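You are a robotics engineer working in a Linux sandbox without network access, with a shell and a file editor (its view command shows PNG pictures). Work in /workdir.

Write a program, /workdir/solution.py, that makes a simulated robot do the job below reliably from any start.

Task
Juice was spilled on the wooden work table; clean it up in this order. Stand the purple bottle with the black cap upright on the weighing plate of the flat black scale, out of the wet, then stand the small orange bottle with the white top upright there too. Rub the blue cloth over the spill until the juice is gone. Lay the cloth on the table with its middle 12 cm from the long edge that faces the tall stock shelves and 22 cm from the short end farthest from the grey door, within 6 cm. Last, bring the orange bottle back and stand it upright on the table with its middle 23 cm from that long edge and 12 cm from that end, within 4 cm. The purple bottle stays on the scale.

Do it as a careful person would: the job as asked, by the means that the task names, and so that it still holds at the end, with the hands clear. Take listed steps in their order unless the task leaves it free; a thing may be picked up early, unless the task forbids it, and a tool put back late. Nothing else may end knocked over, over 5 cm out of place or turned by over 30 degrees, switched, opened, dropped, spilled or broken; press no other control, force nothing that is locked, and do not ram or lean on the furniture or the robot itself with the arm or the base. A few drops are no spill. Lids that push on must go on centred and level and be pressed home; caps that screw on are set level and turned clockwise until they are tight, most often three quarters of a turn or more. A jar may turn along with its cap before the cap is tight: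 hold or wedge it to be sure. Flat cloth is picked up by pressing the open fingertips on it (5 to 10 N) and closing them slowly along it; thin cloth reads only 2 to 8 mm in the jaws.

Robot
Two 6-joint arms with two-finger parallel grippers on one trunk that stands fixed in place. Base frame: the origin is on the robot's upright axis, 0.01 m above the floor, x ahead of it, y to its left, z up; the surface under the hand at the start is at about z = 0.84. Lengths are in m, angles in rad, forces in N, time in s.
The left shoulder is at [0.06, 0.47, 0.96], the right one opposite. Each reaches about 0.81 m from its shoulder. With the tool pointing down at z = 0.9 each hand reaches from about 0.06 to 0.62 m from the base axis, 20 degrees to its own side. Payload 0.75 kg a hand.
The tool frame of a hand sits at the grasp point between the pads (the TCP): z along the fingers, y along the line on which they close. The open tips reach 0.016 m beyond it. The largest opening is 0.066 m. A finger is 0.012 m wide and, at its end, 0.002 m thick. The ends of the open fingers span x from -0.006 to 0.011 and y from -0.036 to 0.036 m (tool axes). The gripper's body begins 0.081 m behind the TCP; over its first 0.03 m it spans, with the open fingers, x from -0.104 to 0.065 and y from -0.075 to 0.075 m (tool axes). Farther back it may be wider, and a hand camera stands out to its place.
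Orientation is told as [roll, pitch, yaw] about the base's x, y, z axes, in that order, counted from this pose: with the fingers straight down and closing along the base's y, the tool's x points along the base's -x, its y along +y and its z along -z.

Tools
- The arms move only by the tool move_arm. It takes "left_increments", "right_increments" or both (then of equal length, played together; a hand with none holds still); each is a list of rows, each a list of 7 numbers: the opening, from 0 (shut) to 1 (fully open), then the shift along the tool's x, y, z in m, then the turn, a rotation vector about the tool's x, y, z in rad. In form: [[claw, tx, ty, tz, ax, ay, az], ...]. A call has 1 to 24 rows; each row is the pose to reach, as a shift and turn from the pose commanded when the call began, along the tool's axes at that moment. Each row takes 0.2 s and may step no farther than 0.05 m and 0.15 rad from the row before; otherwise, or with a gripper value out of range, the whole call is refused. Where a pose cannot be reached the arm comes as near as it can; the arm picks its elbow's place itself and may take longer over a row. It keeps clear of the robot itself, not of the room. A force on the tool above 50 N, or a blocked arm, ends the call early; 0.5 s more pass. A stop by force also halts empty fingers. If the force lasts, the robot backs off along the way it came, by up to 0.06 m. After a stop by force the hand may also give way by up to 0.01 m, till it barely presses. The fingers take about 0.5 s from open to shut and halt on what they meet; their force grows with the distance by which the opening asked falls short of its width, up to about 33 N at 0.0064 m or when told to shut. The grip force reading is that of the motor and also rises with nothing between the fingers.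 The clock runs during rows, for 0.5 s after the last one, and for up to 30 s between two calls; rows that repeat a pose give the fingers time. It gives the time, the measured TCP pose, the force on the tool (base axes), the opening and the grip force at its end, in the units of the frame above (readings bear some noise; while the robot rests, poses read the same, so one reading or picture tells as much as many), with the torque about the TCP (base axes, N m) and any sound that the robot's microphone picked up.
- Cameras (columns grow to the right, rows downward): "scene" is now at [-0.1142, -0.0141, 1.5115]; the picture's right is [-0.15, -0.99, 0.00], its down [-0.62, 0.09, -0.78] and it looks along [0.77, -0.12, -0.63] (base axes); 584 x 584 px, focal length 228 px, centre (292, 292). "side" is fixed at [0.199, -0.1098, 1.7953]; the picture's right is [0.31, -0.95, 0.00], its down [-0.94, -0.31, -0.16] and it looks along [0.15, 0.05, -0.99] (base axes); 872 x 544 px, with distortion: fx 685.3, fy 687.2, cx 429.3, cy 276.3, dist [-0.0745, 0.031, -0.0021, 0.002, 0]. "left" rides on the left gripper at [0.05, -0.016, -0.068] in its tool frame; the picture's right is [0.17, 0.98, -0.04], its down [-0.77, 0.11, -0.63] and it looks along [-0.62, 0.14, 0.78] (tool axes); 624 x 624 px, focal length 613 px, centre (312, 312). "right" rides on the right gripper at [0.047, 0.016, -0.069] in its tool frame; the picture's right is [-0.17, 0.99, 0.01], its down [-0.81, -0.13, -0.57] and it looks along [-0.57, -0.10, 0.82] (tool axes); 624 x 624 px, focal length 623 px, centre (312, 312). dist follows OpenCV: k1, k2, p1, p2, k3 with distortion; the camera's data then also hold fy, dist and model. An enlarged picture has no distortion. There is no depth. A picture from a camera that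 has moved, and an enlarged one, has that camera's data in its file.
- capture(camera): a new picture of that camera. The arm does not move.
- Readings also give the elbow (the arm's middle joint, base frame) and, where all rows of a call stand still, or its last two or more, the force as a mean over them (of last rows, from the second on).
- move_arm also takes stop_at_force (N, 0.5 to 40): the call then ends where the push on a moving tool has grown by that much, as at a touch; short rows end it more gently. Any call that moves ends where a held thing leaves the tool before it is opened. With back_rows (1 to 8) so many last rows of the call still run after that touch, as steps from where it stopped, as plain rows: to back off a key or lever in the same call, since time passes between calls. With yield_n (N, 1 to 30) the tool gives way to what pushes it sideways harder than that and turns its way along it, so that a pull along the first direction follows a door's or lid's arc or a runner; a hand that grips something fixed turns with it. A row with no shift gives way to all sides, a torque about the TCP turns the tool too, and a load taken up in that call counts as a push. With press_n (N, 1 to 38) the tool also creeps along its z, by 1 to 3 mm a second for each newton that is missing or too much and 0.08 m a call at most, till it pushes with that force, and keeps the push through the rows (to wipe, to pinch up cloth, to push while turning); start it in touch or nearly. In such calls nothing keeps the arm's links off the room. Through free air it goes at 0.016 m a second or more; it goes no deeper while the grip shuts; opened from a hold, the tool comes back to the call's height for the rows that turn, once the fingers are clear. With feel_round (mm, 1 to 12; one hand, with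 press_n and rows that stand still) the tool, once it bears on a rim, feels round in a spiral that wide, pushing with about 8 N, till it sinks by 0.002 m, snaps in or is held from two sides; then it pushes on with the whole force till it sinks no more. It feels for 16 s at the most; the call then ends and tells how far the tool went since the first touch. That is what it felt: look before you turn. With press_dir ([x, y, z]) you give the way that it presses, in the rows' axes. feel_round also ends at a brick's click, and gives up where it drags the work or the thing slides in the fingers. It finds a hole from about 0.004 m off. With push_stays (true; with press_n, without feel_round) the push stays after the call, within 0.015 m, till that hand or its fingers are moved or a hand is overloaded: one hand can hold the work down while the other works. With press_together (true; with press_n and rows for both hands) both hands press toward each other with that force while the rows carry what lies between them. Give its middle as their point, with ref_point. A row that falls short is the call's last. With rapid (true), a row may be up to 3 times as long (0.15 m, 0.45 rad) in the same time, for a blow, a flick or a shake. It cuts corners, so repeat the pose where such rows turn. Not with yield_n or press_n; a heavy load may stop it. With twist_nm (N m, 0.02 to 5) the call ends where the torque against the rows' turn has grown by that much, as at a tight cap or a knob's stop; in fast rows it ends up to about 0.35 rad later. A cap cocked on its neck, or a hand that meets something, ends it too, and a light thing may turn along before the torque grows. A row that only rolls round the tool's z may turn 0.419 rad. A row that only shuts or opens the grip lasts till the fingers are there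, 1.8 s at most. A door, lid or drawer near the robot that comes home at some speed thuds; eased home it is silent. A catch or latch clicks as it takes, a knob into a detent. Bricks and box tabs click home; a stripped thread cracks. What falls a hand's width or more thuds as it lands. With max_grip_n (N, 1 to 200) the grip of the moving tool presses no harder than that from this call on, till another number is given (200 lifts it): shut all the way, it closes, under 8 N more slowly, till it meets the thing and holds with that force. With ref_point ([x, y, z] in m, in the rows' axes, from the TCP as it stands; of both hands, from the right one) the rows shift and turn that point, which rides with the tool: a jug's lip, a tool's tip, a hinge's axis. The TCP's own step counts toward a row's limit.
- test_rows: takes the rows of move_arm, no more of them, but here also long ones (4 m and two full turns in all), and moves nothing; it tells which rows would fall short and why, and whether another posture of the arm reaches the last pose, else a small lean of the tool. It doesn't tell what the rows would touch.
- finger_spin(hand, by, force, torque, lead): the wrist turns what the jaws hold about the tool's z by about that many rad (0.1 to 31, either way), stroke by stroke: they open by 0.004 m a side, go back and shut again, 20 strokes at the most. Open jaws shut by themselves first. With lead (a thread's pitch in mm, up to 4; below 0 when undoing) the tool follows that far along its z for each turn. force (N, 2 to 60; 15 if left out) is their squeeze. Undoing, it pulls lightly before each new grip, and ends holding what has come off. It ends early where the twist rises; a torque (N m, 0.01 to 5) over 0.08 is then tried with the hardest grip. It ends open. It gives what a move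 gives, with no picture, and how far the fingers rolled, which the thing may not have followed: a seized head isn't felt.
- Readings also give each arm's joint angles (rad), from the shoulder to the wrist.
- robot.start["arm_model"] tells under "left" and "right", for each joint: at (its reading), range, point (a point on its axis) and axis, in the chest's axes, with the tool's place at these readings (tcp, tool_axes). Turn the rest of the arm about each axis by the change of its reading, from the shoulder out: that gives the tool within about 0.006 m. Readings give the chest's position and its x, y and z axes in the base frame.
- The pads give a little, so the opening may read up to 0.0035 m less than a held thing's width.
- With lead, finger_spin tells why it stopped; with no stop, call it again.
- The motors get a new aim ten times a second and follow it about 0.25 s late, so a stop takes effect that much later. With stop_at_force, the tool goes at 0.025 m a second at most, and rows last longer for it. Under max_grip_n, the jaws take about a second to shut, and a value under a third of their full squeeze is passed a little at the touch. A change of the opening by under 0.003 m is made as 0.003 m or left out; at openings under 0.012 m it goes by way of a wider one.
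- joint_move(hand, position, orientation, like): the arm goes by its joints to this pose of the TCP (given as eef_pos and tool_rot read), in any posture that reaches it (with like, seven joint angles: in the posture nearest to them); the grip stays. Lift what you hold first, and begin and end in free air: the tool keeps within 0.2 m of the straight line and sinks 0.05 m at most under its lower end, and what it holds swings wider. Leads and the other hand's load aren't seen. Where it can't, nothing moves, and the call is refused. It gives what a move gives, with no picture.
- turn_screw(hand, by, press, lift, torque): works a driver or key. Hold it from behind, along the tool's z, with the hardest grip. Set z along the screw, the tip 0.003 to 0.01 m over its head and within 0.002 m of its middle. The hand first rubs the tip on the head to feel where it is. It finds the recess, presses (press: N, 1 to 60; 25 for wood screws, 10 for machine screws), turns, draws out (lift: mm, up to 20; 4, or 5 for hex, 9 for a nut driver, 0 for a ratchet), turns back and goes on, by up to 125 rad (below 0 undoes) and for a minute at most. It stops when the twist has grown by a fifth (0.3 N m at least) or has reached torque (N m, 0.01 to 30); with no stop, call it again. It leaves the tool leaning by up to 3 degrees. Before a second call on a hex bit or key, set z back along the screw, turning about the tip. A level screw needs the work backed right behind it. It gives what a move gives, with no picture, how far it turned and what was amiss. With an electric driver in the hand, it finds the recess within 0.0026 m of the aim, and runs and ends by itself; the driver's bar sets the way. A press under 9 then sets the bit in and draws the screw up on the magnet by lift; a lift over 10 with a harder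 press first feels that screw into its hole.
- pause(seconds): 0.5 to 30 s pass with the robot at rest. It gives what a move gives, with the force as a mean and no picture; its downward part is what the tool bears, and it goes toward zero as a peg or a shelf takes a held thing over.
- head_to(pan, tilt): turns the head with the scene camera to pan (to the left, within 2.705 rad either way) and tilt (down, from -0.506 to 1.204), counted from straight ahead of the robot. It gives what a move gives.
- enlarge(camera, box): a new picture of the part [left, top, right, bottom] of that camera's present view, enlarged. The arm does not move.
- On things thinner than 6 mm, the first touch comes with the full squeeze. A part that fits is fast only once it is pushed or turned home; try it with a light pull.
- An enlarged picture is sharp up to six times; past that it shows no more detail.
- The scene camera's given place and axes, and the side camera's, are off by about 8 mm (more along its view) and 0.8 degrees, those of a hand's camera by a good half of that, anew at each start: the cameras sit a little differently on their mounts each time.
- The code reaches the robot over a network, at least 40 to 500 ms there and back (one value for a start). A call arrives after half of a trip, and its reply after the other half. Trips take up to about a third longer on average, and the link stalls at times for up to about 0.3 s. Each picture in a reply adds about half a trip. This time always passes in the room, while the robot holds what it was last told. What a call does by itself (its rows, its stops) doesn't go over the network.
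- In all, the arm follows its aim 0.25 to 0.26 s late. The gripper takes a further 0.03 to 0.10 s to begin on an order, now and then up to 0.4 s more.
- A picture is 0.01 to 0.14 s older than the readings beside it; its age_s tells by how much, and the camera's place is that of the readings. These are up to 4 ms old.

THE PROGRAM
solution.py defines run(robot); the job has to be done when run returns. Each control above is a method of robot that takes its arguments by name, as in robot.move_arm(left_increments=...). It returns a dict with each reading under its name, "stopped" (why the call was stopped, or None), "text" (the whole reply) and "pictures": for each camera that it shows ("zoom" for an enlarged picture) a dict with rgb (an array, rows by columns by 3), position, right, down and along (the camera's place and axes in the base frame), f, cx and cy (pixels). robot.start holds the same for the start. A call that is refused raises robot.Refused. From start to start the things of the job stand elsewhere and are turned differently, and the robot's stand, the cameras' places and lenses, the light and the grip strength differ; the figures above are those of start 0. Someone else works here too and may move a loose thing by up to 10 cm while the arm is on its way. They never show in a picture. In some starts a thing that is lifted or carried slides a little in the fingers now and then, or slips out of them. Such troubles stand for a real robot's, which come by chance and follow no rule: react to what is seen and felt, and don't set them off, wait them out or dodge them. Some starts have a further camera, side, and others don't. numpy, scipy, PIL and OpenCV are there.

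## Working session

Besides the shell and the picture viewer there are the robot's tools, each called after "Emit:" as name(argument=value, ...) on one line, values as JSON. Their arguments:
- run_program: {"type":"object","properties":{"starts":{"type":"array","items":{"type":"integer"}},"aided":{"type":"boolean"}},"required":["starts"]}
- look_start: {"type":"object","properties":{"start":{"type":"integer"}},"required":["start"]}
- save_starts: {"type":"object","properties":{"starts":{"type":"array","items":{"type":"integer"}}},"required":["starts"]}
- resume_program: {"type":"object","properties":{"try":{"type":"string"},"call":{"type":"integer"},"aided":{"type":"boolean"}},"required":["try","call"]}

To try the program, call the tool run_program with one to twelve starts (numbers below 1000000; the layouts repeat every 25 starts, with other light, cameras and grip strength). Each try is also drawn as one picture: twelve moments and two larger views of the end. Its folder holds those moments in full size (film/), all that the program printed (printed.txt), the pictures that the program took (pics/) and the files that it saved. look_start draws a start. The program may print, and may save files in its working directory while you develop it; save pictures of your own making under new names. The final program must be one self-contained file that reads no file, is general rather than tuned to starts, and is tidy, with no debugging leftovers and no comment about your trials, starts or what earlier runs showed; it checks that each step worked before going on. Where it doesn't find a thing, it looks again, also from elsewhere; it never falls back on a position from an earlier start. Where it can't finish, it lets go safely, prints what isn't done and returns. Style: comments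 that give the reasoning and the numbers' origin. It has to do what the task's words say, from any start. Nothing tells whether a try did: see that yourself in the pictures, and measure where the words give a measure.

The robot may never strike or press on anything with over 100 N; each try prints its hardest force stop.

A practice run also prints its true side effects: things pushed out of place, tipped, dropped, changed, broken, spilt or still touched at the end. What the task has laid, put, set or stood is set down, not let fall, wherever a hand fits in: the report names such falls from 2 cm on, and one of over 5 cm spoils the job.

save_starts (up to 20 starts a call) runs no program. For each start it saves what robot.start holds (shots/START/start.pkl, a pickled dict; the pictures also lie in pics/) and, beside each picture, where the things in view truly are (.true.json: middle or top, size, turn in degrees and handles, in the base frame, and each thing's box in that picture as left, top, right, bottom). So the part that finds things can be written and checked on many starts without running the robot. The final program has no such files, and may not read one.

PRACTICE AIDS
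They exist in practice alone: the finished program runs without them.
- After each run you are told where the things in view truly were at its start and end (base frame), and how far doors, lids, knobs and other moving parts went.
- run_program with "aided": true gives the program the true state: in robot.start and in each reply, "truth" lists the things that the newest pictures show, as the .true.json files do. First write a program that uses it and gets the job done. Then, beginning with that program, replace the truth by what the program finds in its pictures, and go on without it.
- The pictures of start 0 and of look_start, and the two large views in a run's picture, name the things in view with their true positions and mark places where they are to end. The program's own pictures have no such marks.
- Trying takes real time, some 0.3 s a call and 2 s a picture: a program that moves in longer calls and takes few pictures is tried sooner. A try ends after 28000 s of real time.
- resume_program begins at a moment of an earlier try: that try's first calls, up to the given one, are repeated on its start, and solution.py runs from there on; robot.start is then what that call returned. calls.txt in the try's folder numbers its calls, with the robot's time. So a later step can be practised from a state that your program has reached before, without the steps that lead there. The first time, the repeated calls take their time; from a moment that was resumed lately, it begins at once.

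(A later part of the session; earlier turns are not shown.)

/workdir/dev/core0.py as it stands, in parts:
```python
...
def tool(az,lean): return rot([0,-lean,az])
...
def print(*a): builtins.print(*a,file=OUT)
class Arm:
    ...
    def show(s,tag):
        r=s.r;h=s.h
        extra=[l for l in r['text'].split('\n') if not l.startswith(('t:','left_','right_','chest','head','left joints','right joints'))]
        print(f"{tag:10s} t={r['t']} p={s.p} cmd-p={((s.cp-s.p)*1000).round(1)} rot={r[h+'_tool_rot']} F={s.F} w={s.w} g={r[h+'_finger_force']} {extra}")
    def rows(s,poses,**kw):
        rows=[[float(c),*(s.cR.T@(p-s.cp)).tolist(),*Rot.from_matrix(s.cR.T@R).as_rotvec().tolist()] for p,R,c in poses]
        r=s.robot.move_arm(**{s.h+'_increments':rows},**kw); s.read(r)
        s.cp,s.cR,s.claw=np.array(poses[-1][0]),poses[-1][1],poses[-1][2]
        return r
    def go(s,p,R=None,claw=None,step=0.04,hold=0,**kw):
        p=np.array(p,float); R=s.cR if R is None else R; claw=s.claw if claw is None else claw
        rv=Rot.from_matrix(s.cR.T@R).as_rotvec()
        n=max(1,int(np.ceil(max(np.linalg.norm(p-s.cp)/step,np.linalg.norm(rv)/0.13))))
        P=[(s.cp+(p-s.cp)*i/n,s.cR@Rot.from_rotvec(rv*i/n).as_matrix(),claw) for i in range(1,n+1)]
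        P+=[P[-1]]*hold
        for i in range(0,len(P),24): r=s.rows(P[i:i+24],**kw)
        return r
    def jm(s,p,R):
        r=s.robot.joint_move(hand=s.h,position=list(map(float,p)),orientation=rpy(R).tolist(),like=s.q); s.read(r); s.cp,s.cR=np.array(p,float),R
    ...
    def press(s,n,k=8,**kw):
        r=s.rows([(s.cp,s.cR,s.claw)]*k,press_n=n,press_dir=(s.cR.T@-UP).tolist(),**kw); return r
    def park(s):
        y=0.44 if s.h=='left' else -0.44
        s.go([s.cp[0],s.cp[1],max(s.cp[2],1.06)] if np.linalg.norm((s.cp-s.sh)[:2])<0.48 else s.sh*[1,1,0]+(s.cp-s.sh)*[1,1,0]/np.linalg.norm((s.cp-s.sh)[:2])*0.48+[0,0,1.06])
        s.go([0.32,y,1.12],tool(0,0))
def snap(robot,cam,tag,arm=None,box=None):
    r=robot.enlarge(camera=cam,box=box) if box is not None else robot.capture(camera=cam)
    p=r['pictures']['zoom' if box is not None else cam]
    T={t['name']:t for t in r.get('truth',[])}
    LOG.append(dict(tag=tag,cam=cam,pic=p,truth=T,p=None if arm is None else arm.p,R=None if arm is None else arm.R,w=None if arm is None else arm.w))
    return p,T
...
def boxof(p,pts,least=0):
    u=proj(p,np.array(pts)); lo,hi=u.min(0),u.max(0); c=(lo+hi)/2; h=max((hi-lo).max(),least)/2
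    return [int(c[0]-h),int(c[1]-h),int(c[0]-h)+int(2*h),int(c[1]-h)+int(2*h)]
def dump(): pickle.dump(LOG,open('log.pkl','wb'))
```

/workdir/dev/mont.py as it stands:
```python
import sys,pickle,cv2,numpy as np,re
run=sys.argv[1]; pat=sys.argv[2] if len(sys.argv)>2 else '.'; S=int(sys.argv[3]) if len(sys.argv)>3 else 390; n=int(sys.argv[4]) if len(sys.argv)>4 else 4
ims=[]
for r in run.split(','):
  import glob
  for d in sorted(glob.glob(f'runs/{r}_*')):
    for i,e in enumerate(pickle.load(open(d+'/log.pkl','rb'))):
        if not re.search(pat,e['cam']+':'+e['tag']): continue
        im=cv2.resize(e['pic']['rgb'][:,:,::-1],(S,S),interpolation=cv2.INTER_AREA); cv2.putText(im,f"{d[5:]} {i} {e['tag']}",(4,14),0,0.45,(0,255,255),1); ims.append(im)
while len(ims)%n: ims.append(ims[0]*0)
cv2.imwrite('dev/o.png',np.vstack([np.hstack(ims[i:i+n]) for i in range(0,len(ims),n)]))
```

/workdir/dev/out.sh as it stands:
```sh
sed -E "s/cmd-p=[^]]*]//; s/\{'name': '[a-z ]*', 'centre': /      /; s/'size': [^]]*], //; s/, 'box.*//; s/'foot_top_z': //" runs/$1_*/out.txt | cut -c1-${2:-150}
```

View /workdir/dev/o.png

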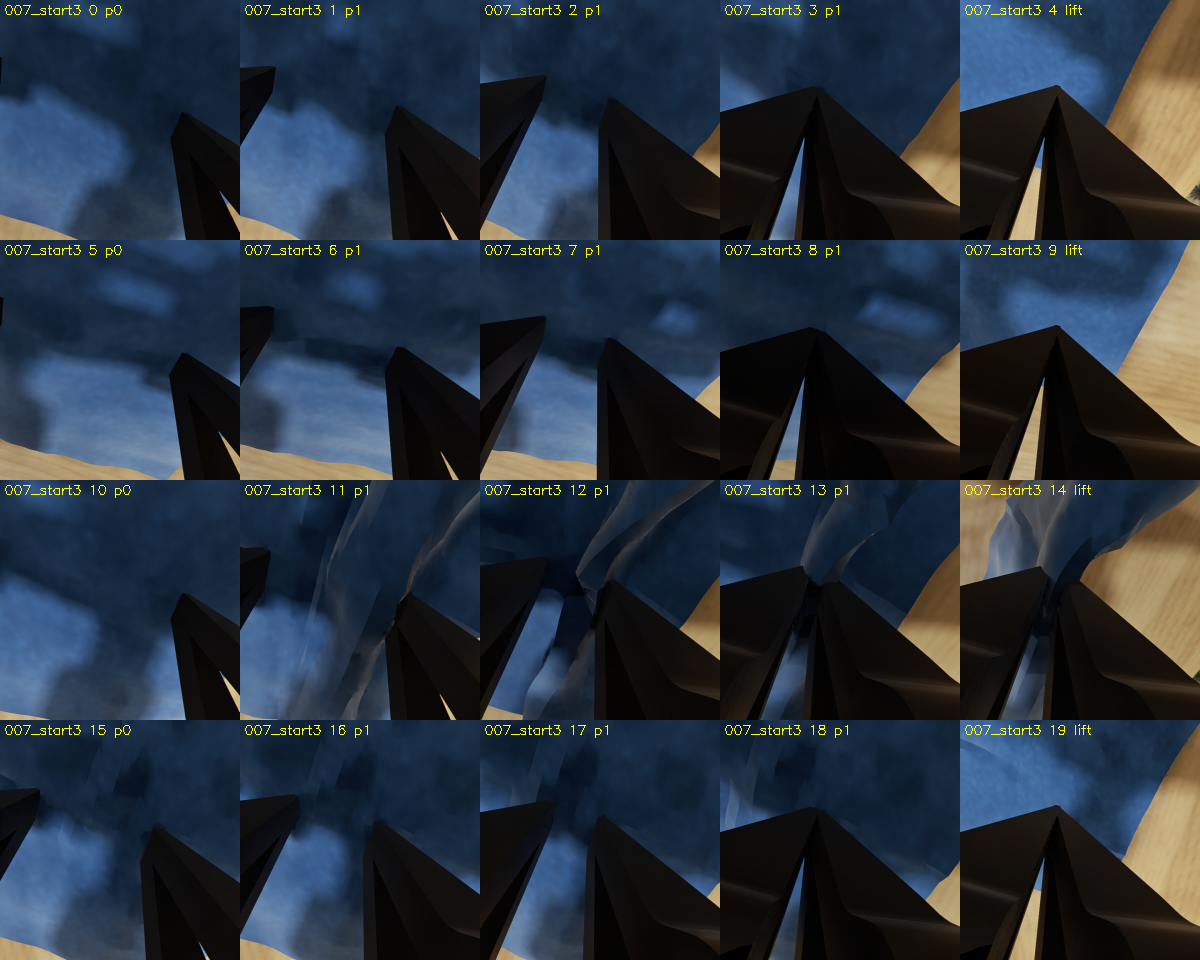

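```bash
cd /workdir; cat > dev/aided2.py <<'E'
def run(robot):
    try: main(robot)
    finally: dump()
def main(robot):
    T={t['name']:t for t in robot.start['truth']}
    zt=T['work table']['top'][2]; print('table',zt)
    L,Rr=Arm(robot,'left'),Arm(robot,'right')
    L.park();Rr.park(); L.jm(L.cp,L.cR); Rr.jm(Rr.cp,Rr.cR)
    robot.head_to(pan=0.,tilt=0.87)
    S,_=snap(robot,'scene','full')
    wide=boxof(S,[[0.22,0.45,zt],[0.22,-0.52,zt],[0.8,0,zt]])
    snap(robot,'scene','wide',box=wide)
    ya=np.radians(T['work table']['yaw']+180); ex=np.array([np.cos(ya),np.sin(ya),0]); ey=np.array([ex[1],-ex[0],0])
    corner=np.array(T['work table']['top'])-0.95*ex-0.14*ey; print('corner',corner)
    tp=lambda side,end: corner+ey*side+ex*end
    spill=tp(0.28,0.11)
    box=boxof(S,[tp(0,0),tp(0.42,0),tp(0.2,0.38)])
    near=lambda c,r=0.09: boxof(S,[c+[0,r,0.03],c+[0,-r,0.03]])
    def tr(n,a=L): return [t for t in a.r['truth'] if t['name']==n][0]
    def foot(n,a): t=tr(n,a); return np.array([*t['centre'][:2],t['foot_top_z'][0]])
    snap(robot,'scene','spill0',box=near(spill,0.15))
    def move(a,n,to,h,top,lean0,views):
        a.go(a.cp); c=foot(n,a); snap(robot,'scene','near '+n[:4],box=near(c))
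        lean=max(a.lean(c+[0,0,h+0.07],lean0),a.lean(to+[0,0,h+0.07],lean0)); print('==',n,a.h,lean,c,to)
        R=tool(a.az(c),lean); out=np.array([np.cos(a.az(c)),np.sin(a.az(c)),0])
        a.go(c+[0,0,0.24]-0.09*out,R,claw=0.5); snap(robot,a.h,'cal',a)
        for k,(b,u) in enumerate(views):
            c=foot(n,a); a.go(c+[0,0,u]-b*out,claw=1,hold=1); snap(robot,a.h,f'v{k} '+n[:4],a)
        c=foot(n,a)
        if top>0.1: a.go(c+[0,0,0.14])
        a.go(c+[0,0,h+0.015],step=0.02); a.go(c+[0,0,h]); a.show('down'); snap(robot,a.h,'at '+n[:4],a)
        a.go(a.cp,claw=0,max_grip_n=20); a.show('shut'); z0=a.p[2]-c[2]; print(tr(n,a))
        a.go(a.cp+[0,0,0.085],step=0.02); a.show('lift'); print(tr(n,a))
        a.go(to+[0,0,h+0.07],tool(a.az(to),lean),step=0.025); a.show('over'); print(tr(n,a)); snap(robot,a.h,'over '+n[:4],a)
        a.go(to+[0,0,z0+0.035],step=0.015); a.show('near'); lag0=a.p[2]-a.cp[2]; hist=[]
        for i in range(14):
            a.go(a.cp-[0,0,0.004]); hist.append((round(1000*(a.p[2]-a.cp[2]-lag0),1).item(),a.F[2].item()))
            if a.p[2]-a.cp[2]-lag0>0.004: break
        print(hist); a.show('set'); print(tr(n,a))
        a.rows([(a.cp+[0,0,0.003],a.cR,k) for k in np.linspace(a.w/0.066,1,4)]); a.show('open'); print(tr(n,a))
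        out=np.array([np.cos(a.az(to)),np.sin(a.az(to)),0])
        a.go(to+[0,0,top+0.07]-0.04*out,step=0.03); a.go(to+[0,0,0.24]-0.09*out); a.park(); a.jm(a.cp,a.cR); print(tr(n,a)); snap(robot,'scene','wide',box=wide)
    pan=np.array(T['table scale pan']['top'])
    relay=tp(0.39,0.08)
    VP=[(0.07,0.19),(0.035,0.15)]; VO=[(0.08,0.13),(0.05,0.075)]
    move(Rr,'talc bottle',pan+[0.032,-0.025,0],0.06,0.12,0.1,VP)
    move(L,'guest shampoo bottle',relay,0.029,0.085,0.35,VO)
    move(Rr,'guest shampoo bottle',pan+[-0.038,0.018,0],0.029,0.085,0.35,VO)
    snap(robot,'scene','spill1',box=near(spill,0.15))
    def cloth():
        t=tr('blue cleaning cloth',a); print('   cloth',t['centre'],t['top_z'],t['lies_open']); c=np.array(t['centre']); c[2]=zt; return c
    dn=lambda:(a.cR.T@-UP).tolist()
    a=Rr; c=cloth()
    def touch(n):
        for i in range(4):
            z=a.p[2]; a.press(n,8 if i==0 else 3)
            if abs(z-a.p[2])<0.0005: break
        a.cp[2]=a.p[2]-0.003; return a.p[2]
    def toward(a,c,d): v=(a.sh-c)*[1,1,0]; return c+v/np.linalg.norm(v)*d
    if L.lean(toward(L,c,0.015)+[0,0,0.06])>0.55:
        g=toward(a,c,0.02); st=np.array([0.46,0.02,zt]); e=g+st-c; lean=max(a.lean(g+[0,0,0.06]),a.lean(e+[0,0,0.06])); print('slide',lean)
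        a.go(toward(a,g,0.07)+[0,0,0.26],tool(a.az(g),lean),claw=0.6); a.go(g+[0,0,0.08]); a.go(g+[0,0,0.035]); touch(4); a.show('touch')
        a.go(a.cp+e-g,step=0.008,press_n=3,press_dir=dn()); a.show('slid'); cloth()
        a.go(a.cp+[0,0,0.07]); a.go(toward(a,a.cp,0.05)+[0,0,0.17]); a.park(); c=cloth()
    a=L
    def pinch(g):
        lean=a.lean(g+[0,0,0.06]); print('lean',lean,a.h)
        az=a.az(g); out=np.array([np.cos(az),np.sin(az),0]); R=tool(az,lean)
        rolled=lambda r: Rot.from_rotvec(out*r).as_matrix()@R
        a.go(g-0.07*out+[0,0,0.2],rolled(0.15),claw=1); a.go(g+[0,0,0.08]); H=[];RR=[]
        for r in (0.17,-0.17):
            Z=[]
            for claw in (1,0.2):
                a.go(g+[0,0,0.06],rolled(r)); a.go(g+[0,0,0.032],claw=claw,step=0.01); Z.append(touch(5))
            H.append(Z[0]-Z[1]); RR.append(a.R[2,1])
        r0=np.mean(RR)+(H[1]-H[0])/(0.066*0.8); print('roll',r0,RR,H)
        a.go(g+[0,0,0.06],rolled(r0)); a.go(g+[0,0,0.032],claw=1,step=0.01); touch(8); a.show('press0'); cloth()
        a.rows([(a.cp,a.cR,k) for k in np.linspace(1,0,20)]+[(a.cp,a.cR,0)]*2,press_n=8,press_dir=dn(),max_grip_n=200); a.show('pinch'); cloth(); snap(robot,a.h,'pinch',a)
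        a.go(a.cp-0.02*out+[0,0,0.07],step=0.015); a.show('lift'); cloth(); snap(robot,a.h,'lift',a)
    pinch(toward(a,c,0.015))
    if a.w<0.0008: pinch(toward(a,cloth(),0.03))
    if a.w<0.0008: return
    R=tool(a.az(spill),a.lean(spill+[0.02,-0.03,0.06]))
    a.go(spill+[0,0,0.09],R,step=0.02); a.go(spill+[0,0,0.035],step=0.015); touch(4); a.show('press'); cloth(); snap(robot,'scene','cpress',box=box)
    p0=a.cp.copy()
    for k in range(2):
        a.rows([(p0+[0.025*np.sin(t)*min(1,t/2),0.025*np.cos(t)*min(1,t/2),0],a.cR,0) for t in np.linspace(0,2.6*np.pi,24)],press_n=4,press_dir=dn()); a.show('rub'); cloth()
        a.go(a.cp+[0,0,0.07],step=0.02); a.go(tp(0.08,0.2)+[0,0,0.09],step=0.025); a.jm(a.cp,a.cR); a.show('aside'); cloth(); snap(robot,'scene','crub',box=near(spill,0.15))
        if k<1: a.go(spill+[0,0,0.09],step=0.025); a.go(spill+[0,0,0.035],step=0.015); touch(4); p0=a.cp.copy()
    g=tp(0.12,0.22)
    a.go(g+[0,0,0.09],tool(a.az(g),0.1),step=0.02); a.go(g+[0,0,0.025],step=0.015); a.show('lay'); cloth(); a.rows([(a.cp,a.cR,k) for k in np.linspace(0.1,1,6)]); a.go(a.cp+[-0.02,0,0.15]); cloth(); a.park()
    snap(robot,'scene','spill2',box=near(spill,0.15)); snap(robot,'scene','wide',box=wide)
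E
cat dev/core0.py dev/aided2.py > solution.py
```

```text
(no output)
```

Emit:
run_program(starts=[0,1,2,5], aided=true)

```text
start 0: the program ran to its end; ended at 199 s after 156 calls; force stops 0; side effects: none; picture: runs/008_start0/film.png
truly, at the start (base frame, m): talc bottle middle [0.333, -0.033, 0.898], turned 146.0 degrees; table scale pan top [0.441, -0.231, 0.858], turned -176.0 degrees; guest shampoo bottle middle [0.49, 0.207, 0.877], turned -144.0 degrees; blue cleaning cloth middle [0.574, 0.022, 0.841], its own corners [[0.646, 0.103, 0.841], [0.499, 0.093, 0.841], [0.505, -0.054, 0.841], [0.652, -0.044, 0.841]], 100% lying open; work table top [1.224, 0.285, 0.84], turned -174.0 degrees; talc cap middle [0.333, -0.033, 0.95], turned 146.0 degrees; table scale tare button middle [0.379, -0.131, 0.859], slid to -0.0 (shut 0.0, open 0.002); guest shampoo flip top middle [0.489, 0.208, 0.919], turned to -0.0 degrees (shut 0.0, open 150.0); table scale middle [0.44, -0.213, 0.849], turned -176.0 degrees
truly, at the end (base frame, m): talc bottle middle [0.473, -0.253, 0.916], turned 108.0 degrees; table scale pan top [0.441, -0.231, 0.858], turned -176.0 degrees; guest shampoo bottle middle [0.403, -0.209, 0.895], turned -153.0 degrees; blue cleaning cloth middle [0.481, 0.227, 0.849], its own corners [[0.517, 0.246, 0.851], [0.417, 0.257, 0.841], [0.448, 0.24, 0.841], [0.485, 0.227, 0.841]], 46% lying open; work table top [1.224, 0.285, 0.84], turned -174.0 degrees; talc cap middle [0.473, -0.253, 0.968], turned 108.0 degrees; guest shampoo flip top middle [0.402, -0.208, 0.937], turned to -0.0 degrees (shut 0.0, open 150.0); table scale middle [0.44, -0.213, 0.849], turned -176.0 degrees; table scale tare button middle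 [0.379, -0.131, 0.859], slid to -0.0 (shut 0.0, open 0.002)
truly, parts that move: table scale tare button slides from 0 (shut) to 2 (open) mm: -0 at the start, -0 to -0 on the way, -0 at the end; guest shampoo flip top turns from 0 (shut) to 150 (open) degrees: -0 at the start, -0 to -0 on the way, -0 at the end; water softener tap turns from 0 (shut) to 90 (open) degrees: 0 at the start, 0 to 0 on the way, 0 at the end

start 1: the program ran to its end; ended at 229 s after 173 calls; force stops 0; side effects: none; picture: runs/008_start1/film.png
truly, at the start (base frame, m): talc bottle middle [0.366, -0.054, 0.903], turned -100.0 degrees; table scale pan top [0.426, -0.276, 0.863], turned 172.0 degrees; guest shampoo bottle middle [0.408, 0.224, 0.882], turned 63.0 degrees; blue cleaning cloth middle [0.594, -0.065, 0.846], its own corners [[0.679, 0.001, 0.846], [0.532, 0.019, 0.846], [0.512, -0.127, 0.846], [0.658, -0.144, 0.846]], 100% lying open; work table top [1.281, 0.073, 0.845], turned 175.0 degrees; guest shampoo flip top middle [0.409, 0.223, 0.924], turned to -0.0 degrees (shut 0.0, open 150.0); talc cap middle [0.366, -0.054, 0.955], turned -100.0 degrees; table scale tare button middle [0.386, -0.166, 0.864], slid to -0.0 (shut 0.0, open 0.002); table scale middle [0.428, -0.258, 0.854], turned 172.0 degrees
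truly, at the end (base frame, m): talc bottle middle [0.457, -0.3, 0.921], turned -130.0 degrees; table scale pan top [0.426, -0.276, 0.863], turned 172.0 degrees; guest shampoo bottle middle [0.388, -0.253, 0.9], turned 26.0 degrees; blue cleaning cloth middle [0.559, 0.154, 0.855], its own corners [[0.619, 0.132, 0.846], [0.55, 0.21, 0.846], [0.51, 0.162, 0.846], [0.593, 0.091, 0.849]], 43% lying open; work table top [1.281, 0.073, 0.845], turned 175.0 degrees; talc cap middle [0.457, -0.3, 0.973], turned -130.0 degrees; guest shampoo flip top middle [0.388, -0.254, 0.942], turned to -0.0 degrees (shut 0.0, open 150.0); table scale middle [0.428, -0.258, 0.854], turned 172.0 degrees; table scale tare button middle [0.386, -0.166, 0.864], slid to -0.0 (shut 0.0, open 0.002)
truly, parts that move: guest shampoo flip top turns from 0 (shut) to 150 (open) degrees: -0 at the start, -0 to -0 on the way, -0 at the end; table scale tare button slides from 0 (shut) to 2 (open) mm: -0 at the start, -0 to -0 on the way, -0 at the end; water softener tap turns from 0 (shut) to 90 (open) degrees: 0 at the start, 0 to 0 on the way, 0 at the end; plasters drawer slides from 0 (shut) to 272 (open) mm: 0 at the start, 0 to 0 on the way, 0 at the end

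start 2: the program ran to its end; ended at 275 s after 192 calls; force stops 0; side effects: none; picture: runs/008_start2/film.png
truly, at the start (base frame, m): talc bottle middle [0.436, -0.09, 0.907], turned 90.0 degrees; table scale pan top [0.459, -0.276, 0.867], turned 175.0 degrees; guest shampoo bottle middle [0.5, 0.088, 0.886], turned 79.0 degrees; blue cleaning cloth middle [0.594, -0.035, 0.85], its own corners [[0.673, 0.038, 0.85], [0.526, 0.042, 0.85], [0.518, -0.105, 0.85], [0.665, -0.109, 0.85]], 100% lying open; work table top [1.267, 0.164, 0.849], turned -180.0 degrees; talc cap middle [0.436, -0.09, 0.959], turned 90.0 degrees; table scale tare button middle [0.412, -0.167, 0.868], slid to -0.0 (shut 0.0, open 0.002); table scale middle [0.46, -0.258, 0.858], turned 175.0 degrees; guest shampoo flip top middle [0.501, 0.088, 0.928], turned to -0.0 degrees (shut 0.0, open 150.0)
truly, at the end (base frame, m): talc bottle middle [0.488, -0.301, 0.925], turned 65.0 degrees; table scale pan top [0.458, -0.275, 0.867], turned 175.0 degrees; guest shampoo bottle middle [0.417, -0.251, 0.904], turned 46.0 degrees; blue cleaning cloth middle [0.547, 0.2, 0.858], its own corners [[0.548, 0.258, 0.85], [0.505, 0.23, 0.85], [0.525, 0.222, 0.85], [0.583, 0.144, 0.85]], 41% lying open; work table top [1.267, 0.164, 0.849], turned -180.0 degrees; talc cap middle [0.488, -0.301, 0.977], turned 65.0 degrees; guest shampoo flip top middle [0.418, -0.252, 0.946], turned to -0.0 degrees (shut 0.0, open 150.0); table scale middle [0.46, -0.257, 0.858], turned 175.0 degrees; table scale tare button middle [0.412, -0.167, 0.868], slid to -0.0 (shut 0.0, open 0.002)
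truly, parts that move: table scale tare button slides from 0 (shut) to 2 (open) mm: -0 at the start, -0 to -0 on the way, -0 at the end; guest shampoo flip top turns from 0 (shut) to 150 (open) degrees: -0 at the start, -0 to -0 on the way, -0 at the end; water softener tap turns from 0 (shut) to 90 (open) degrees: 0 at the start, 0 to 0 on the way, 0 at the end

start 5: the program ran to its end; ended at 243 s after 174 calls; force stops 0; side effects: none; picture: runs/008_start5/film.png
truly, at the start (base frame, m): talc bottle middle [0.394, -0.168, 0.906], turned 96.0 degrees; table scale pan top [0.433, -0.34, 0.866], turned 178.0 degrees; guest shampoo bottle middle [0.508, 0.054, 0.885], turned 92.0 degrees; blue cleaning cloth middle [0.583, -0.109, 0.849], its own corners [[0.665, -0.04, 0.849], [0.518, -0.029, 0.849], [0.503, -0.176, 0.849], [0.65, -0.186, 0.849]], 100% lying open; work table top [1.263, 0.059, 0.848], turned 177.0 degrees; talc cap middle [0.394, -0.168, 0.958], turned 96.0 degrees; table scale middle [0.434, -0.322, 0.857], turned 178.0 degrees; table scale tare button middle [0.382, -0.235, 0.867], slid to -0.0 (shut 0.0, open 0.002); guest shampoo flip top middle [0.51, 0.054, 0.927], turned to -0.0 degrees (shut 0.0, open 150.0)
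truly, at the end (base frame, m): talc bottle middle [0.468, -0.366, 0.924], turned 68.0 degrees; table scale pan top [0.433, -0.34, 0.866], turned 178.0 degrees; guest shampoo bottle middle [0.4, -0.322, 0.903], turned 53.0 degrees; blue cleaning cloth middle [0.542, 0.127, 0.858], its own corners [[0.576, 0.147, 0.849], [0.495, 0.195, 0.849], [0.514, 0.113, 0.849], [0.566, 0.127, 0.856]], 49% lying open; work table top [1.263, 0.059, 0.848], turned 177.0 degrees; talc cap middle [0.468, -0.366, 0.976], turned 68.0 degrees; guest shampoo flip top middle [0.401, -0.323, 0.945], turned to -0.0 degrees (shut 0.0, open 150.0); table scale middle [0.434, -0.322, 0.857], turned 178.0 degrees; table scale tare button middle [0.382, -0.235, 0.867], slid to -0.0 (shut 0.0, open 0.002)
truly, parts that move: table scale tare button slides from 0 (shut) to 2 (open) mm: -0 at the start, -0 to -0 on the way, -0 at the end; guest shampoo flip top turns from 0 (shut) to 150 (open) degrees: -0 at the start, -0 to -0 on the way, -0 at the end; water softener tap turns from 0 (shut) to 90 (open) degrees: 0 at the start, 0 to 0 on the way, 0 at the end
```

```bash
cd /workdir; sh dev/out.sh 008 200 | grep -E '^(table|roll|lean|slide|pinch|rub|\[\()' | sed -E 's/np.float64//g; s/([0-9]\.[0-9]{4})[0-9]*/\1/g; s/ g=.*//; s/t=[0-9.]* p=/p=/'; python3 dev/mont.py 008 'scene:(spill1|cpress|crub|spill2)' 330 5
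```

```text
table 0.84
[(1.7, 5.2), (2.8, 5.6), (2.7, 5.7), (3.0, 5.9), (3.4, 5.4), (3.3, 5.8), (3.7, 5.8), (3.7, 7.5), (7.5, 12.5)]
[(0.2, 6.6), (1.6, 8.1), (5.5, 13.2)]
[(-0.7, 7.0), (-0.9, 6.1), (-0.3, 5.3), (-0.3, 6.7), (-0.4, 6.6), (-0.9, 6.1), (-1.0, 5.9), (0.4, 9.0), (4.4, 13.3)]
lean 0.48 left
roll 0.0460 [(0.1696), (-0.1759)] [(0.0030), (0.0055)]
pinch      p=[0.5656 0.0308 0.8613]  rot=[0.056, -0.499, -0.744] F=[-4.8  3.6  2. ] w=0.006
rub        p=[0.4369 0.0516 0.8579]  rot=[0.012, -0.052, -0.869] F=[-15.4  21.5   9.3] w=0.0019
rub        p=[0.4299 0.0547 0.8574]  rot=[0.002, -0.002, -0.871] F=[-15.8  21.8   9.6] w=0.0019
table 0.845
[(0.7, 3.8), (3.3, 4.8), (3.3, 5.7), (3.0, 5.2), (2.5, 4.0), (2.5, 3.9), (2.0, 4.2), (2.6, 9.1), (6.6, 12.7)]
[(-0.5, 6.1), (-1.3, 6.4), (-1.5, 5.4), (-2.0, 3.5), (-2.8, 5.1), (-0.9, 6.0), (0.7, 7.8), (4.9, 7.2)]
[(-0.8, 6.0), (-0.6, 6.9), (-1.0, 6.6), (-0.9, 6.8), (-1.5, 6.8), (-1.6, 7.0), (-1.9, 6.7), (-1.3, 5.9), (1.5, 9.6), (5.7, 15.9)]
slide 0.4
lean 0.16 left
roll -0.0009 [(0.1721), (-0.1702)] [(0.0040), (0.0040)]
pinch      p=[0.4572 0.0132 0.863 ]  rot=[-0.005, -0.171, -0.855] F=[-14.2  11.8   9.8] w=0.0017
rub        p=[0.4597 0.0045 0.863 ]  rot=[0.003, -0.305, -0.89] F=[-16.4  21.5   8.6] w=0.0017
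rub        p=[0.4595 0.0022 0.8646]  rot=[0.004, -0.309, -0.889] F=[-15.7  20.3   8.4] w=0.0017
table 0.849
[(0.9, 3.1), (2.3, 4.2), (4.5, 4.3)]
[(-0.3, 5.9), (0.1, 4.9), (-1.0, 5.5), (-1.3, 5.3), (-1.3, 3.7), (-1.6, 3.3), (-0.5, 5.0), (3.7, 10.1), (7.4, 13.0)]
[(-0.3, 5.4), (0.0, 5.7), (0.1, 5.3), (-0.7, 6.0), (-0.6, 6.3), (-0.3, 6.8), (-0.4, 6.4), (0.0, 5.8), (1.2, 10.4), (5.1, 12.7)]
slide 0.5
lean 0.16 left
roll -0.0496 [(0.1711), (-0.1682)] [(0.0059), (0.0032)]
pinch      p=[0.4561 0.0146 0.87  ]  rot=[-0.051, -0.174, -0.843] F=[-2.2  1.5  2.1] w=0.0133
lean 0.08 left
roll -0.0405 [(0.1733), (-0.1673)] [(0.0056), (0.0033)]
pinch      p=[0.4421 0.0123 0.8697]  rot=[-0.04, -0.119, -0.869] F=[-8.6  9.5  8.9] w=0.003
rub        p=[0.4612 0.0132 0.8703]  rot=[0.003, -0.253, -0.876] F=[-13.7  20.4   8.1] w=0.0029
rub        p=[0.4549 0.0202 0.8718]  rot=[0.0, -0.232, -0.878] F=[-11.9  18.4   8.9] w=0.0029
table 0.848
[(1.7, 4.7), (2.1, 5.3), (2.3, 5.8), (2.4, 5.1), (2.4, 5.5), (2.1, 4.7), (2.0, 5.4), (2.2, 5.7), (5.2, 11.8)]
[(-1.1, 5.0), (-1.3, 5.2), (-0.9, 5.2), (-1.6, 3.7), (-0.4, 4.4), (-0.3, 4.9), (-1.0, 4.5), (2.9, 9.2), (6.9, 7.5)]
[(0.1, 7.2), (-0.2, 7.0), (0.8, 7.4), (0.3, 7.0), (0.0, 6.7), (0.1, 7.4), (-0.6, 7.5), (-0.2, 6.3), (1.9, 12.9), (5.8, 17.0)]
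slide 0.22
lean 0.18 left
roll 0.0408 [(0.1763), (-0.1704)] [(0.0037), (0.0057)]
pinch      p=[0.4676 0.0187 0.8654]  rot=[0.042, -0.197, -0.848] F=[-0.5  0.  12.7] w=0.0019
rub        p=[ 0.4459 -0.042   0.8674]  rot=[0.004, -0.428, -0.953] F=[-13.7  20.7   7.5] w=0.0019
rub        p=[ 0.446  -0.0415  0.8682]  rot=[0.004, -0.428, -0.953] F=[-13.6  19.6   6.9] w=0.0019
```

View /workdir/dev/o.png

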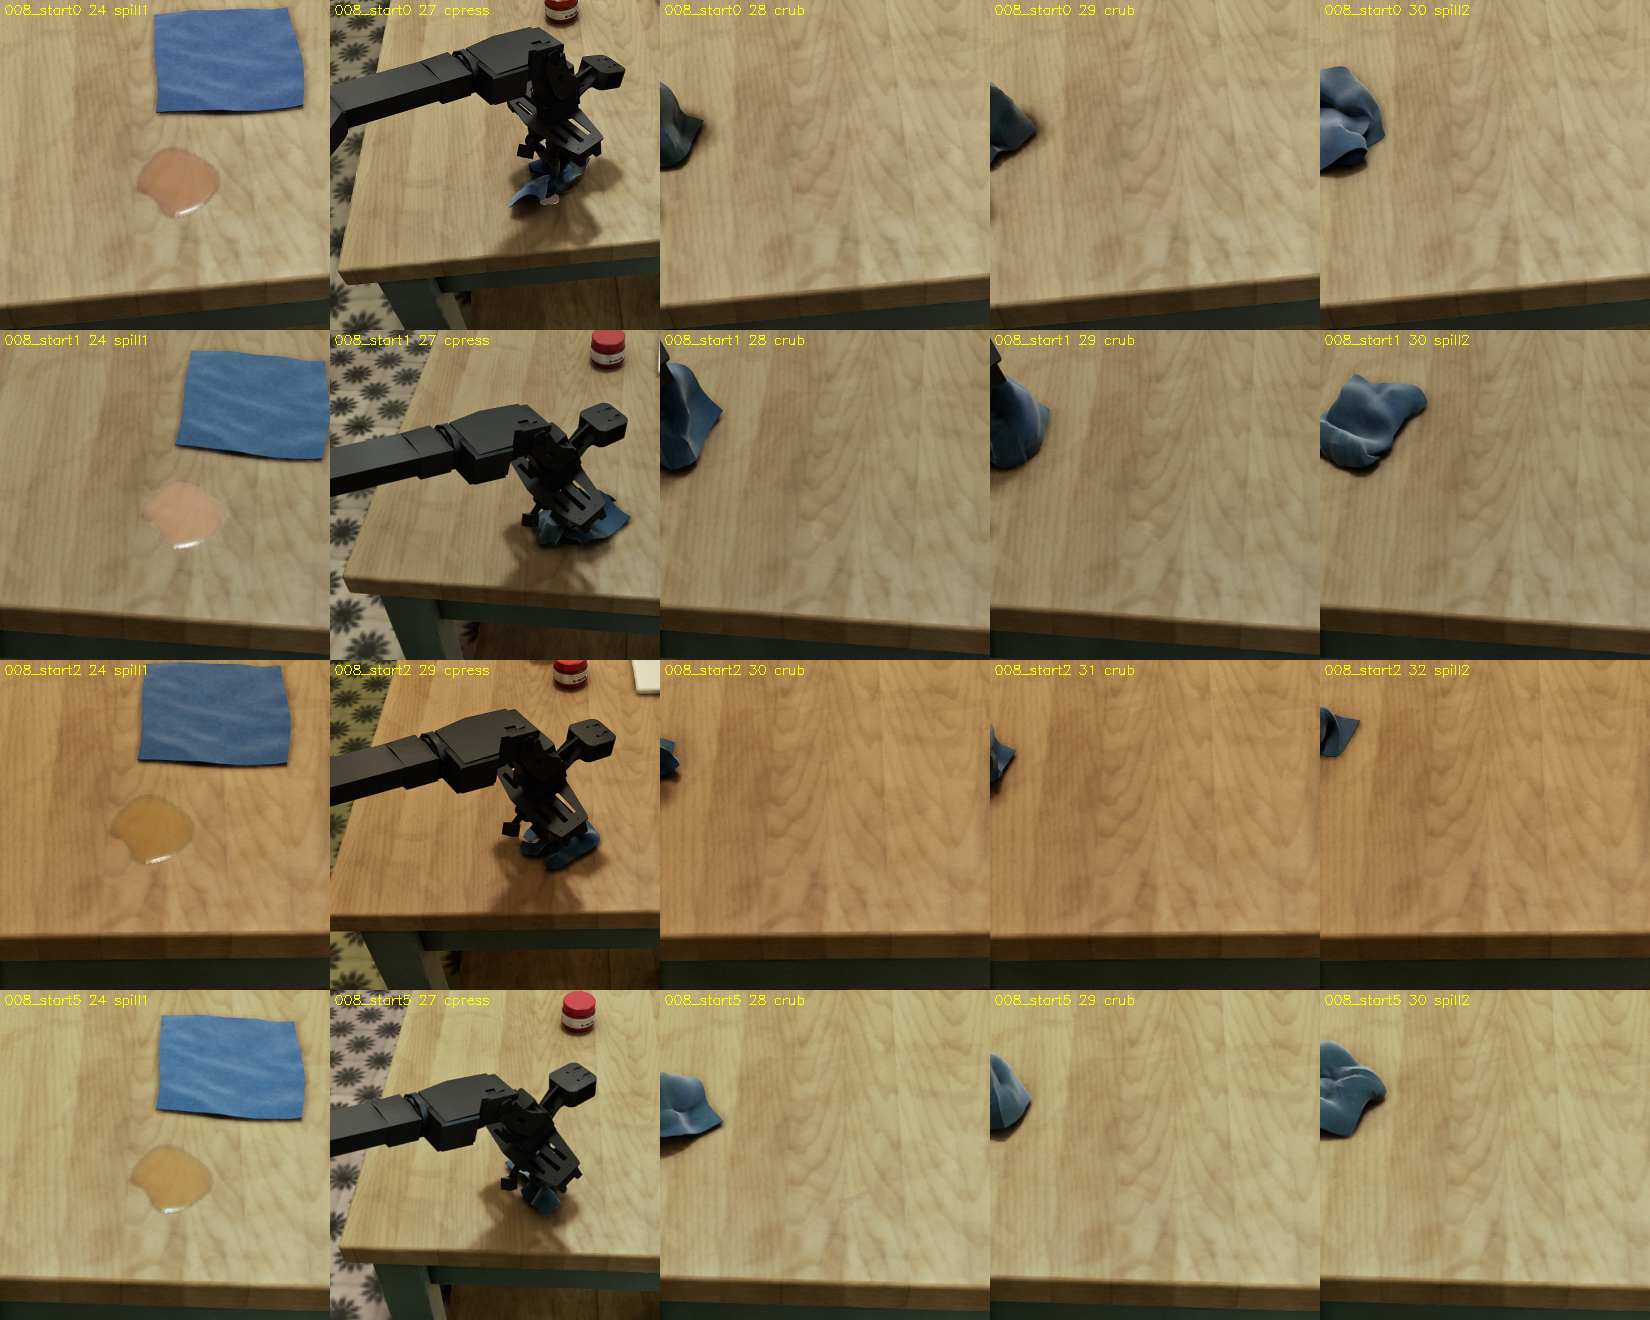

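```bash
cd /workdir; sed -i 's/runs\/$1_\*/runs\/$1*/' dev/out.sh; sh dev/out.sh 008_start2 170 | sed -E 's/t=[0-9.]* p=/p=/' | sed -n '3,17p;51,90p'; for s in 0 1 5; do sh dev/out.sh 008_start$s 170 | grep -A1 -E '^(shut|over)' | grep -v '^--' | paste - - | sed -E 's/t=[0-9.]* p=/p=/; s/rot=.* w=/w=/' ; done
```

```text
== talc bottle right 0.1 [ 0.436 -0.09   0.849] [ 0.491 -0.301  0.867]
down       p=[ 0.434  -0.0895  0.906 ]  rot=[0.0, -0.091, 0.79] F=[1.2 2.1 6.2] w=0.066 g=0.1 []
shut       p=[ 0.4341 -0.0904  0.9037]  rot=[-0.002, -0.087, 0.791] F=[-5.  -4.3  3.1] w=0.0464 g=19.5 []
      [0.433, -0.088, 0.907], 'yaw': 88.0, 'tilt': 0, [0.849, 0.965]}
lift       p=[ 0.4348 -0.0907  0.9697]  rot=[-0.002, -0.054, 0.789] F=[-5.3 -4.9 -8.2] w=0.0464 g=19.2 []
      [0.435, -0.088, 0.973], 'yaw': 87.0, 'tilt': 2, [0.914, 1.032]}
over       p=[ 0.4897 -0.2981  0.9751]  rot=[0.001, -0.049, 0.377] F=[18.9  8.7  1.4] w=0.0464 g=19.4 []
      [0.489, -0.299, 0.98], 'yaw': 64.0, 'tilt': 2, [0.921, 1.039]}
near       p=[ 0.4889 -0.3002  0.9471]  rot=[0.002, -0.074, 0.373] F=[7.8 3.4 1.9] w=0.0464 g=18.9 []
[(0.9, 3.1), (2.3, 4.2), (4.5, 4.3)]
set        p=[ 0.4891 -0.3004  0.9396]  rot=[0.002, -0.086, 0.373] F=[3.4 1.  4.3] w=0.0463 g=19.1 []
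      [0.488, -0.301, 0.945], 'yaw': 65.0, 'tilt': 0, [0.887, 1.003]}
open       p=[ 0.489  -0.3004  0.9395]  rot=[0.002, -0.086, 0.373] F=[-0.3  0.5  1.4] w=0.0657 g=0.1 []
      [0.488, -0.301, 0.925], 'yaw': 65.0, 'tilt': 0, [0.867, 0.983]}
      [0.488, -0.301, 0.925], 'yaw': 65.0, 'tilt': 0, [0.867, 0.983]}
slid       p=[4.557e-01 1.000e-04 8.691e-01]  rot=[-0.008, -0.497, 0.668] F=[16.4 12.6  8.1] w=0.038 g=0.0 []
   cloth [0.47, 0.003, 0.851] 0.862 0.95
   cloth [0.465, 0.005, 0.851] 0.862 0.92
lean 0.16 left
roll -0.04964962168731504 [np.float64(0.1711793358502513), np.float64(-0.16820585195215698)] [np.float64(0.005900000000000016), np.float64(0.0032000000000000917)]
press0     p=[0.4558 0.017  0.8696]  rot=[-0.045, -0.155, -0.843] F=[ 8.2 -7.3 13.6] w=0.0658 g=0.0 []
   cloth [0.466, 0.005, 0.851] 0.861 0.91
pinch      p=[0.4561 0.0146 0.87  ]  rot=[-0.051, -0.174, -0.843] F=[-2.2  1.5  2.1] w=0.0133 g=3.2 ['stopped in row 16 (left hand): the held thing left the tool;
   cloth [0.46, 0.001, 0.851] 0.869 0.7
lift       p=[0.4451 0.0267 0.9114]  rot=[-0.052, -0.156, -0.844] F=[ 7.5 -9.   3.6] w=0.0 g=25.4 ['stopped in row 5 (left hand): the held thing left the tool; th
   cloth [0.454, -0.001, 0.851] 0.871 0.8
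   cloth [0.454, -0.001, 0.851] 0.871 0.8
lean 0.08 left
roll -0.040585572957851083 [np.float64(0.17330646326526064), np.float64(-0.1673563970597519)] [np.float64(0.005699999999999927), np.float64(0.0033999999999999586)]
press0     p=[0.4422 0.0152 0.8693]  rot=[-0.04, -0.101, -0.867] F=[ 5.7 -5.8 13. ] w=0.0657 g=0.1 []
   cloth [0.454, -0.001, 0.851] 0.864 0.83
pinch      p=[0.4421 0.0123 0.8697]  rot=[-0.04, -0.119, -0.869] F=[-8.6  9.5  8.9] w=0.003 g=33.3 []
   cloth [0.45, 0.0, 0.854] 0.87 0.56
lift       p=[0.4259 0.0316 0.9032]  rot=[-0.042, -0.058, -0.873] F=[ 16.6 -19.9  -1.9] w=0.0029 g=33.2 []
   cloth [0.433, 0.023, 0.873] 0.902 0.41
press      p=[0.4334 0.0172 0.8718]  rot=[-0.003, -0.241, -0.88] F=[ 1.6 -2.9  9.8] w=0.0029 g=33.1 []
   cloth [0.438, 0.011, 0.855] 0.875 0.38
rub        p=[0.4612 0.0132 0.8703]  rot=[0.003, -0.253, -0.876] F=[-13.7  20.4   8.1] w=0.0029 g=32.8 []
   cloth [0.457, 0.008, 0.856] 0.875 0.39
aside      p=[0.5156 0.2226 0.9152]  rot=[-0.017, -0.186, -0.879] F=[16.7 -9.9 -3.5] w=0.0029 g=33.0 []
   cloth [0.517, 0.215, 0.883] 0.915 0.32
rub        p=[0.4549 0.0202 0.8718]  rot=[0.0, -0.232, -0.878] F=[-11.9  18.4   8.9] w=0.0029 g=33.5 []
   cloth [0.459, 0.016, 0.856] 0.873 0.33
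aside      p=[0.5127 0.2247 0.911 ]  rot=[-0.023, -0.171, -0.88] F=[ 2.4 -2.9 -8.8] w=0.0029 g=32.0 []
   cloth [0.513, 0.216, 0.879] 0.91 0.31
lay        p=[0.5362 0.185  0.8728]  rot=[-0.002, -0.096, -0.544] F=[ 2.7 -1.3  7. ] w=0.0029 g=33.5 []
   cloth [0.541, 0.187, 0.857] 0.875 0.32
   cloth [0.547, 0.2, 0.858] 0.882 0.41
shut       p=[ 0.3317 -0.0352  0.8952]  w=0.0463 g=19.1 []	      [0.33, -0.031, 0.898], 'yaw': 146.0, 'tilt': 0, [0.84, 0.956]}
over       p=[ 0.4704 -0.2549  0.9658]  w=0.0458 g=17.5 []	      [0.47, -0.253, 0.968], 'yaw': 110.0, 'tilt': 2, [0.909, 1.027]}
shut       p=[0.4896 0.2098 0.8656]  w=0.0319 g=19.1 []	      [0.492, 0.213, 0.877], 'yaw': -146.0, 'tilt': 0, [0.84, 0.914]}
over       p=[ 0.385  -0.051   0.9285]  w=0.0012 g=0.0 ['stopped in row 12 (left hand): the held thing left the too	      [0.388, -0.013, 0.877], 'yaw': -138.0, 'tilt': 0, [0.84, 0.914]}
shut       p=[ 0.3878 -0.0136  0.8607]  w=0.0317 g=19.0 []	      [0.385, -0.012, 0.877], 'yaw': -136.0, 'tilt': 0, [0.84, 0.914]}
over       p=[ 0.4032 -0.2113  0.9374]  w=0.0317 g=18.9 []	      [0.401, -0.209, 0.954], 'yaw': -153.0, 'tilt': 2, [0.917, 0.992]}
shut       p=[ 0.3655 -0.0549  0.9005]  w=0.0458 g=19.0 []	      [0.364, -0.052, 0.903], 'yaw': -99.0, 'tilt': 0, [0.845, 0.961]}
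over       p=[ 0.4579 -0.299   0.9746]  w=0.0458 g=18.6 []	      [0.457, -0.3, 0.977], 'yaw': -130.0, 'tilt': 2, [0.918, 1.036]}
shut       p=[0.4073 0.2241 0.8733]  w=0.0316 g=18.6 []	      [0.406, 0.22, 0.882], 'yaw': 63.0, 'tilt': 1, [0.845, 0.919]}
over       p=[ 0.3907 -0.0972  0.9316]  w=0.0316 g=18.9 []	      [0.388, -0.103, 0.938], 'yaw': 39.0, 'tilt': 1, [0.901, 0.975]}
shut       p=[ 0.3895 -0.107   0.8709]  w=0.0319 g=19.1 []	      [0.386, -0.102, 0.882], 'yaw': 41.0, 'tilt': 0, [0.845, 0.919]}
over       p=[ 0.3878 -0.2577  0.9479]  w=0.0319 g=18.7 []	      [0.387, -0.255, 0.959], 'yaw': 25.0, 'tilt': 2, [0.921, 0.996]}
shut       p=[ 0.393  -0.1682  0.9062]  w=0.0462 g=17.9 []	      [0.397, -0.17, 0.906], 'yaw': 95.0, 'tilt': 0, [0.848, 0.964]}
over       p=[ 0.4641 -0.3643  0.9778]  w=0.0462 g=17.4 []	      [0.468, -0.364, 0.977], 'yaw': 68.0, 'tilt': 2, [0.918, 1.037]}
shut       p=[0.5073 0.0551 0.871 ]  w=0.0322 g=16.4 []	      [0.51, 0.056, 0.885], 'yaw': 92.0, 'tilt': 0, [0.848, 0.922]}
over       p=[ 0.3824 -0.143   0.9338]  w=0.0322 g=15.8 []	      [0.383, -0.144, 0.949], 'yaw': 72.0, 'tilt': 1, [0.912, 0.986]}
shut       p=[ 0.3826 -0.1437  0.8754]  w=0.0319 g=16.0 []	      [0.387, -0.146, 0.885], 'yaw': 74.0, 'tilt': 1, [0.848, 0.923]}
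over       p=[ 0.393  -0.321   0.9522]  w=0.0319 g=14.9 []	      [0.397, -0.322, 0.961], 'yaw': 53.0, 'tilt': 2, [0.924, 0.999]}
```

```bash
cd /workdir; grep -ho "stopped in row[^']*" runs/00*/out.txt | sort | uniq -c | cut -c1-260; cat > dev/resid.py <<'E'
import sys,pickle,cv2,numpy as np,glob
rows=[]
for d in sorted(glob.glob(f'runs/{sys.argv[1]}_*')):
    L=[e for e in pickle.load(open(d+'/log.pkl','rb')) if e['tag'] in('spill1','crub','spill2')]
    ims=[]
    for e in [L[0],L[1],L[-1]]:
        im=e['pic']['rgb'][170:470,150:450].astype(np.float32)
        l=np.log(cv2.GaussianBlur(im,(0,0),1.5)+2); l-=np.median(l.reshape(-1,3),0); g=l.mean(2,keepdims=True)
        ims.append(np.clip(128+g*300+(l-g)*1500,0,255).astype(np.uint8)[:,:,::-1])
    rows.append(np.vstack(ims))
cv2.imwrite('dev/o.png',np.hstack(rows))
E
python3 dev/resid.py 008
```

```text
      1 stopped in row 12 (left hand): the held thing left the tool; the commanded pose is now the measured one
      1 stopped in row 16 (left hand): the force on the tool passed its limit at 50 N (the readings are from after the stop); the commanded pose is now the measured one
      1 stopped in row 16 (left hand): the held thing left the tool; the commanded pose is now the measured one
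      1 stopped in row 17 (left hand): the force on the tool passed its limit at 50 N (the readings are from after the stop); the commanded pose is now the measured one
      1 stopped in row 18 (left hand): the held thing left the tool; the commanded pose is now the measured one
      1 stopped in row 5 (left hand): the held thing left the tool; the commanded pose is now the measured one
      1 stopped in row 6 (left hand): the force on the tool passed its limit at 50 N (the readings are from after the stop); the commanded pose is now the measured one
```

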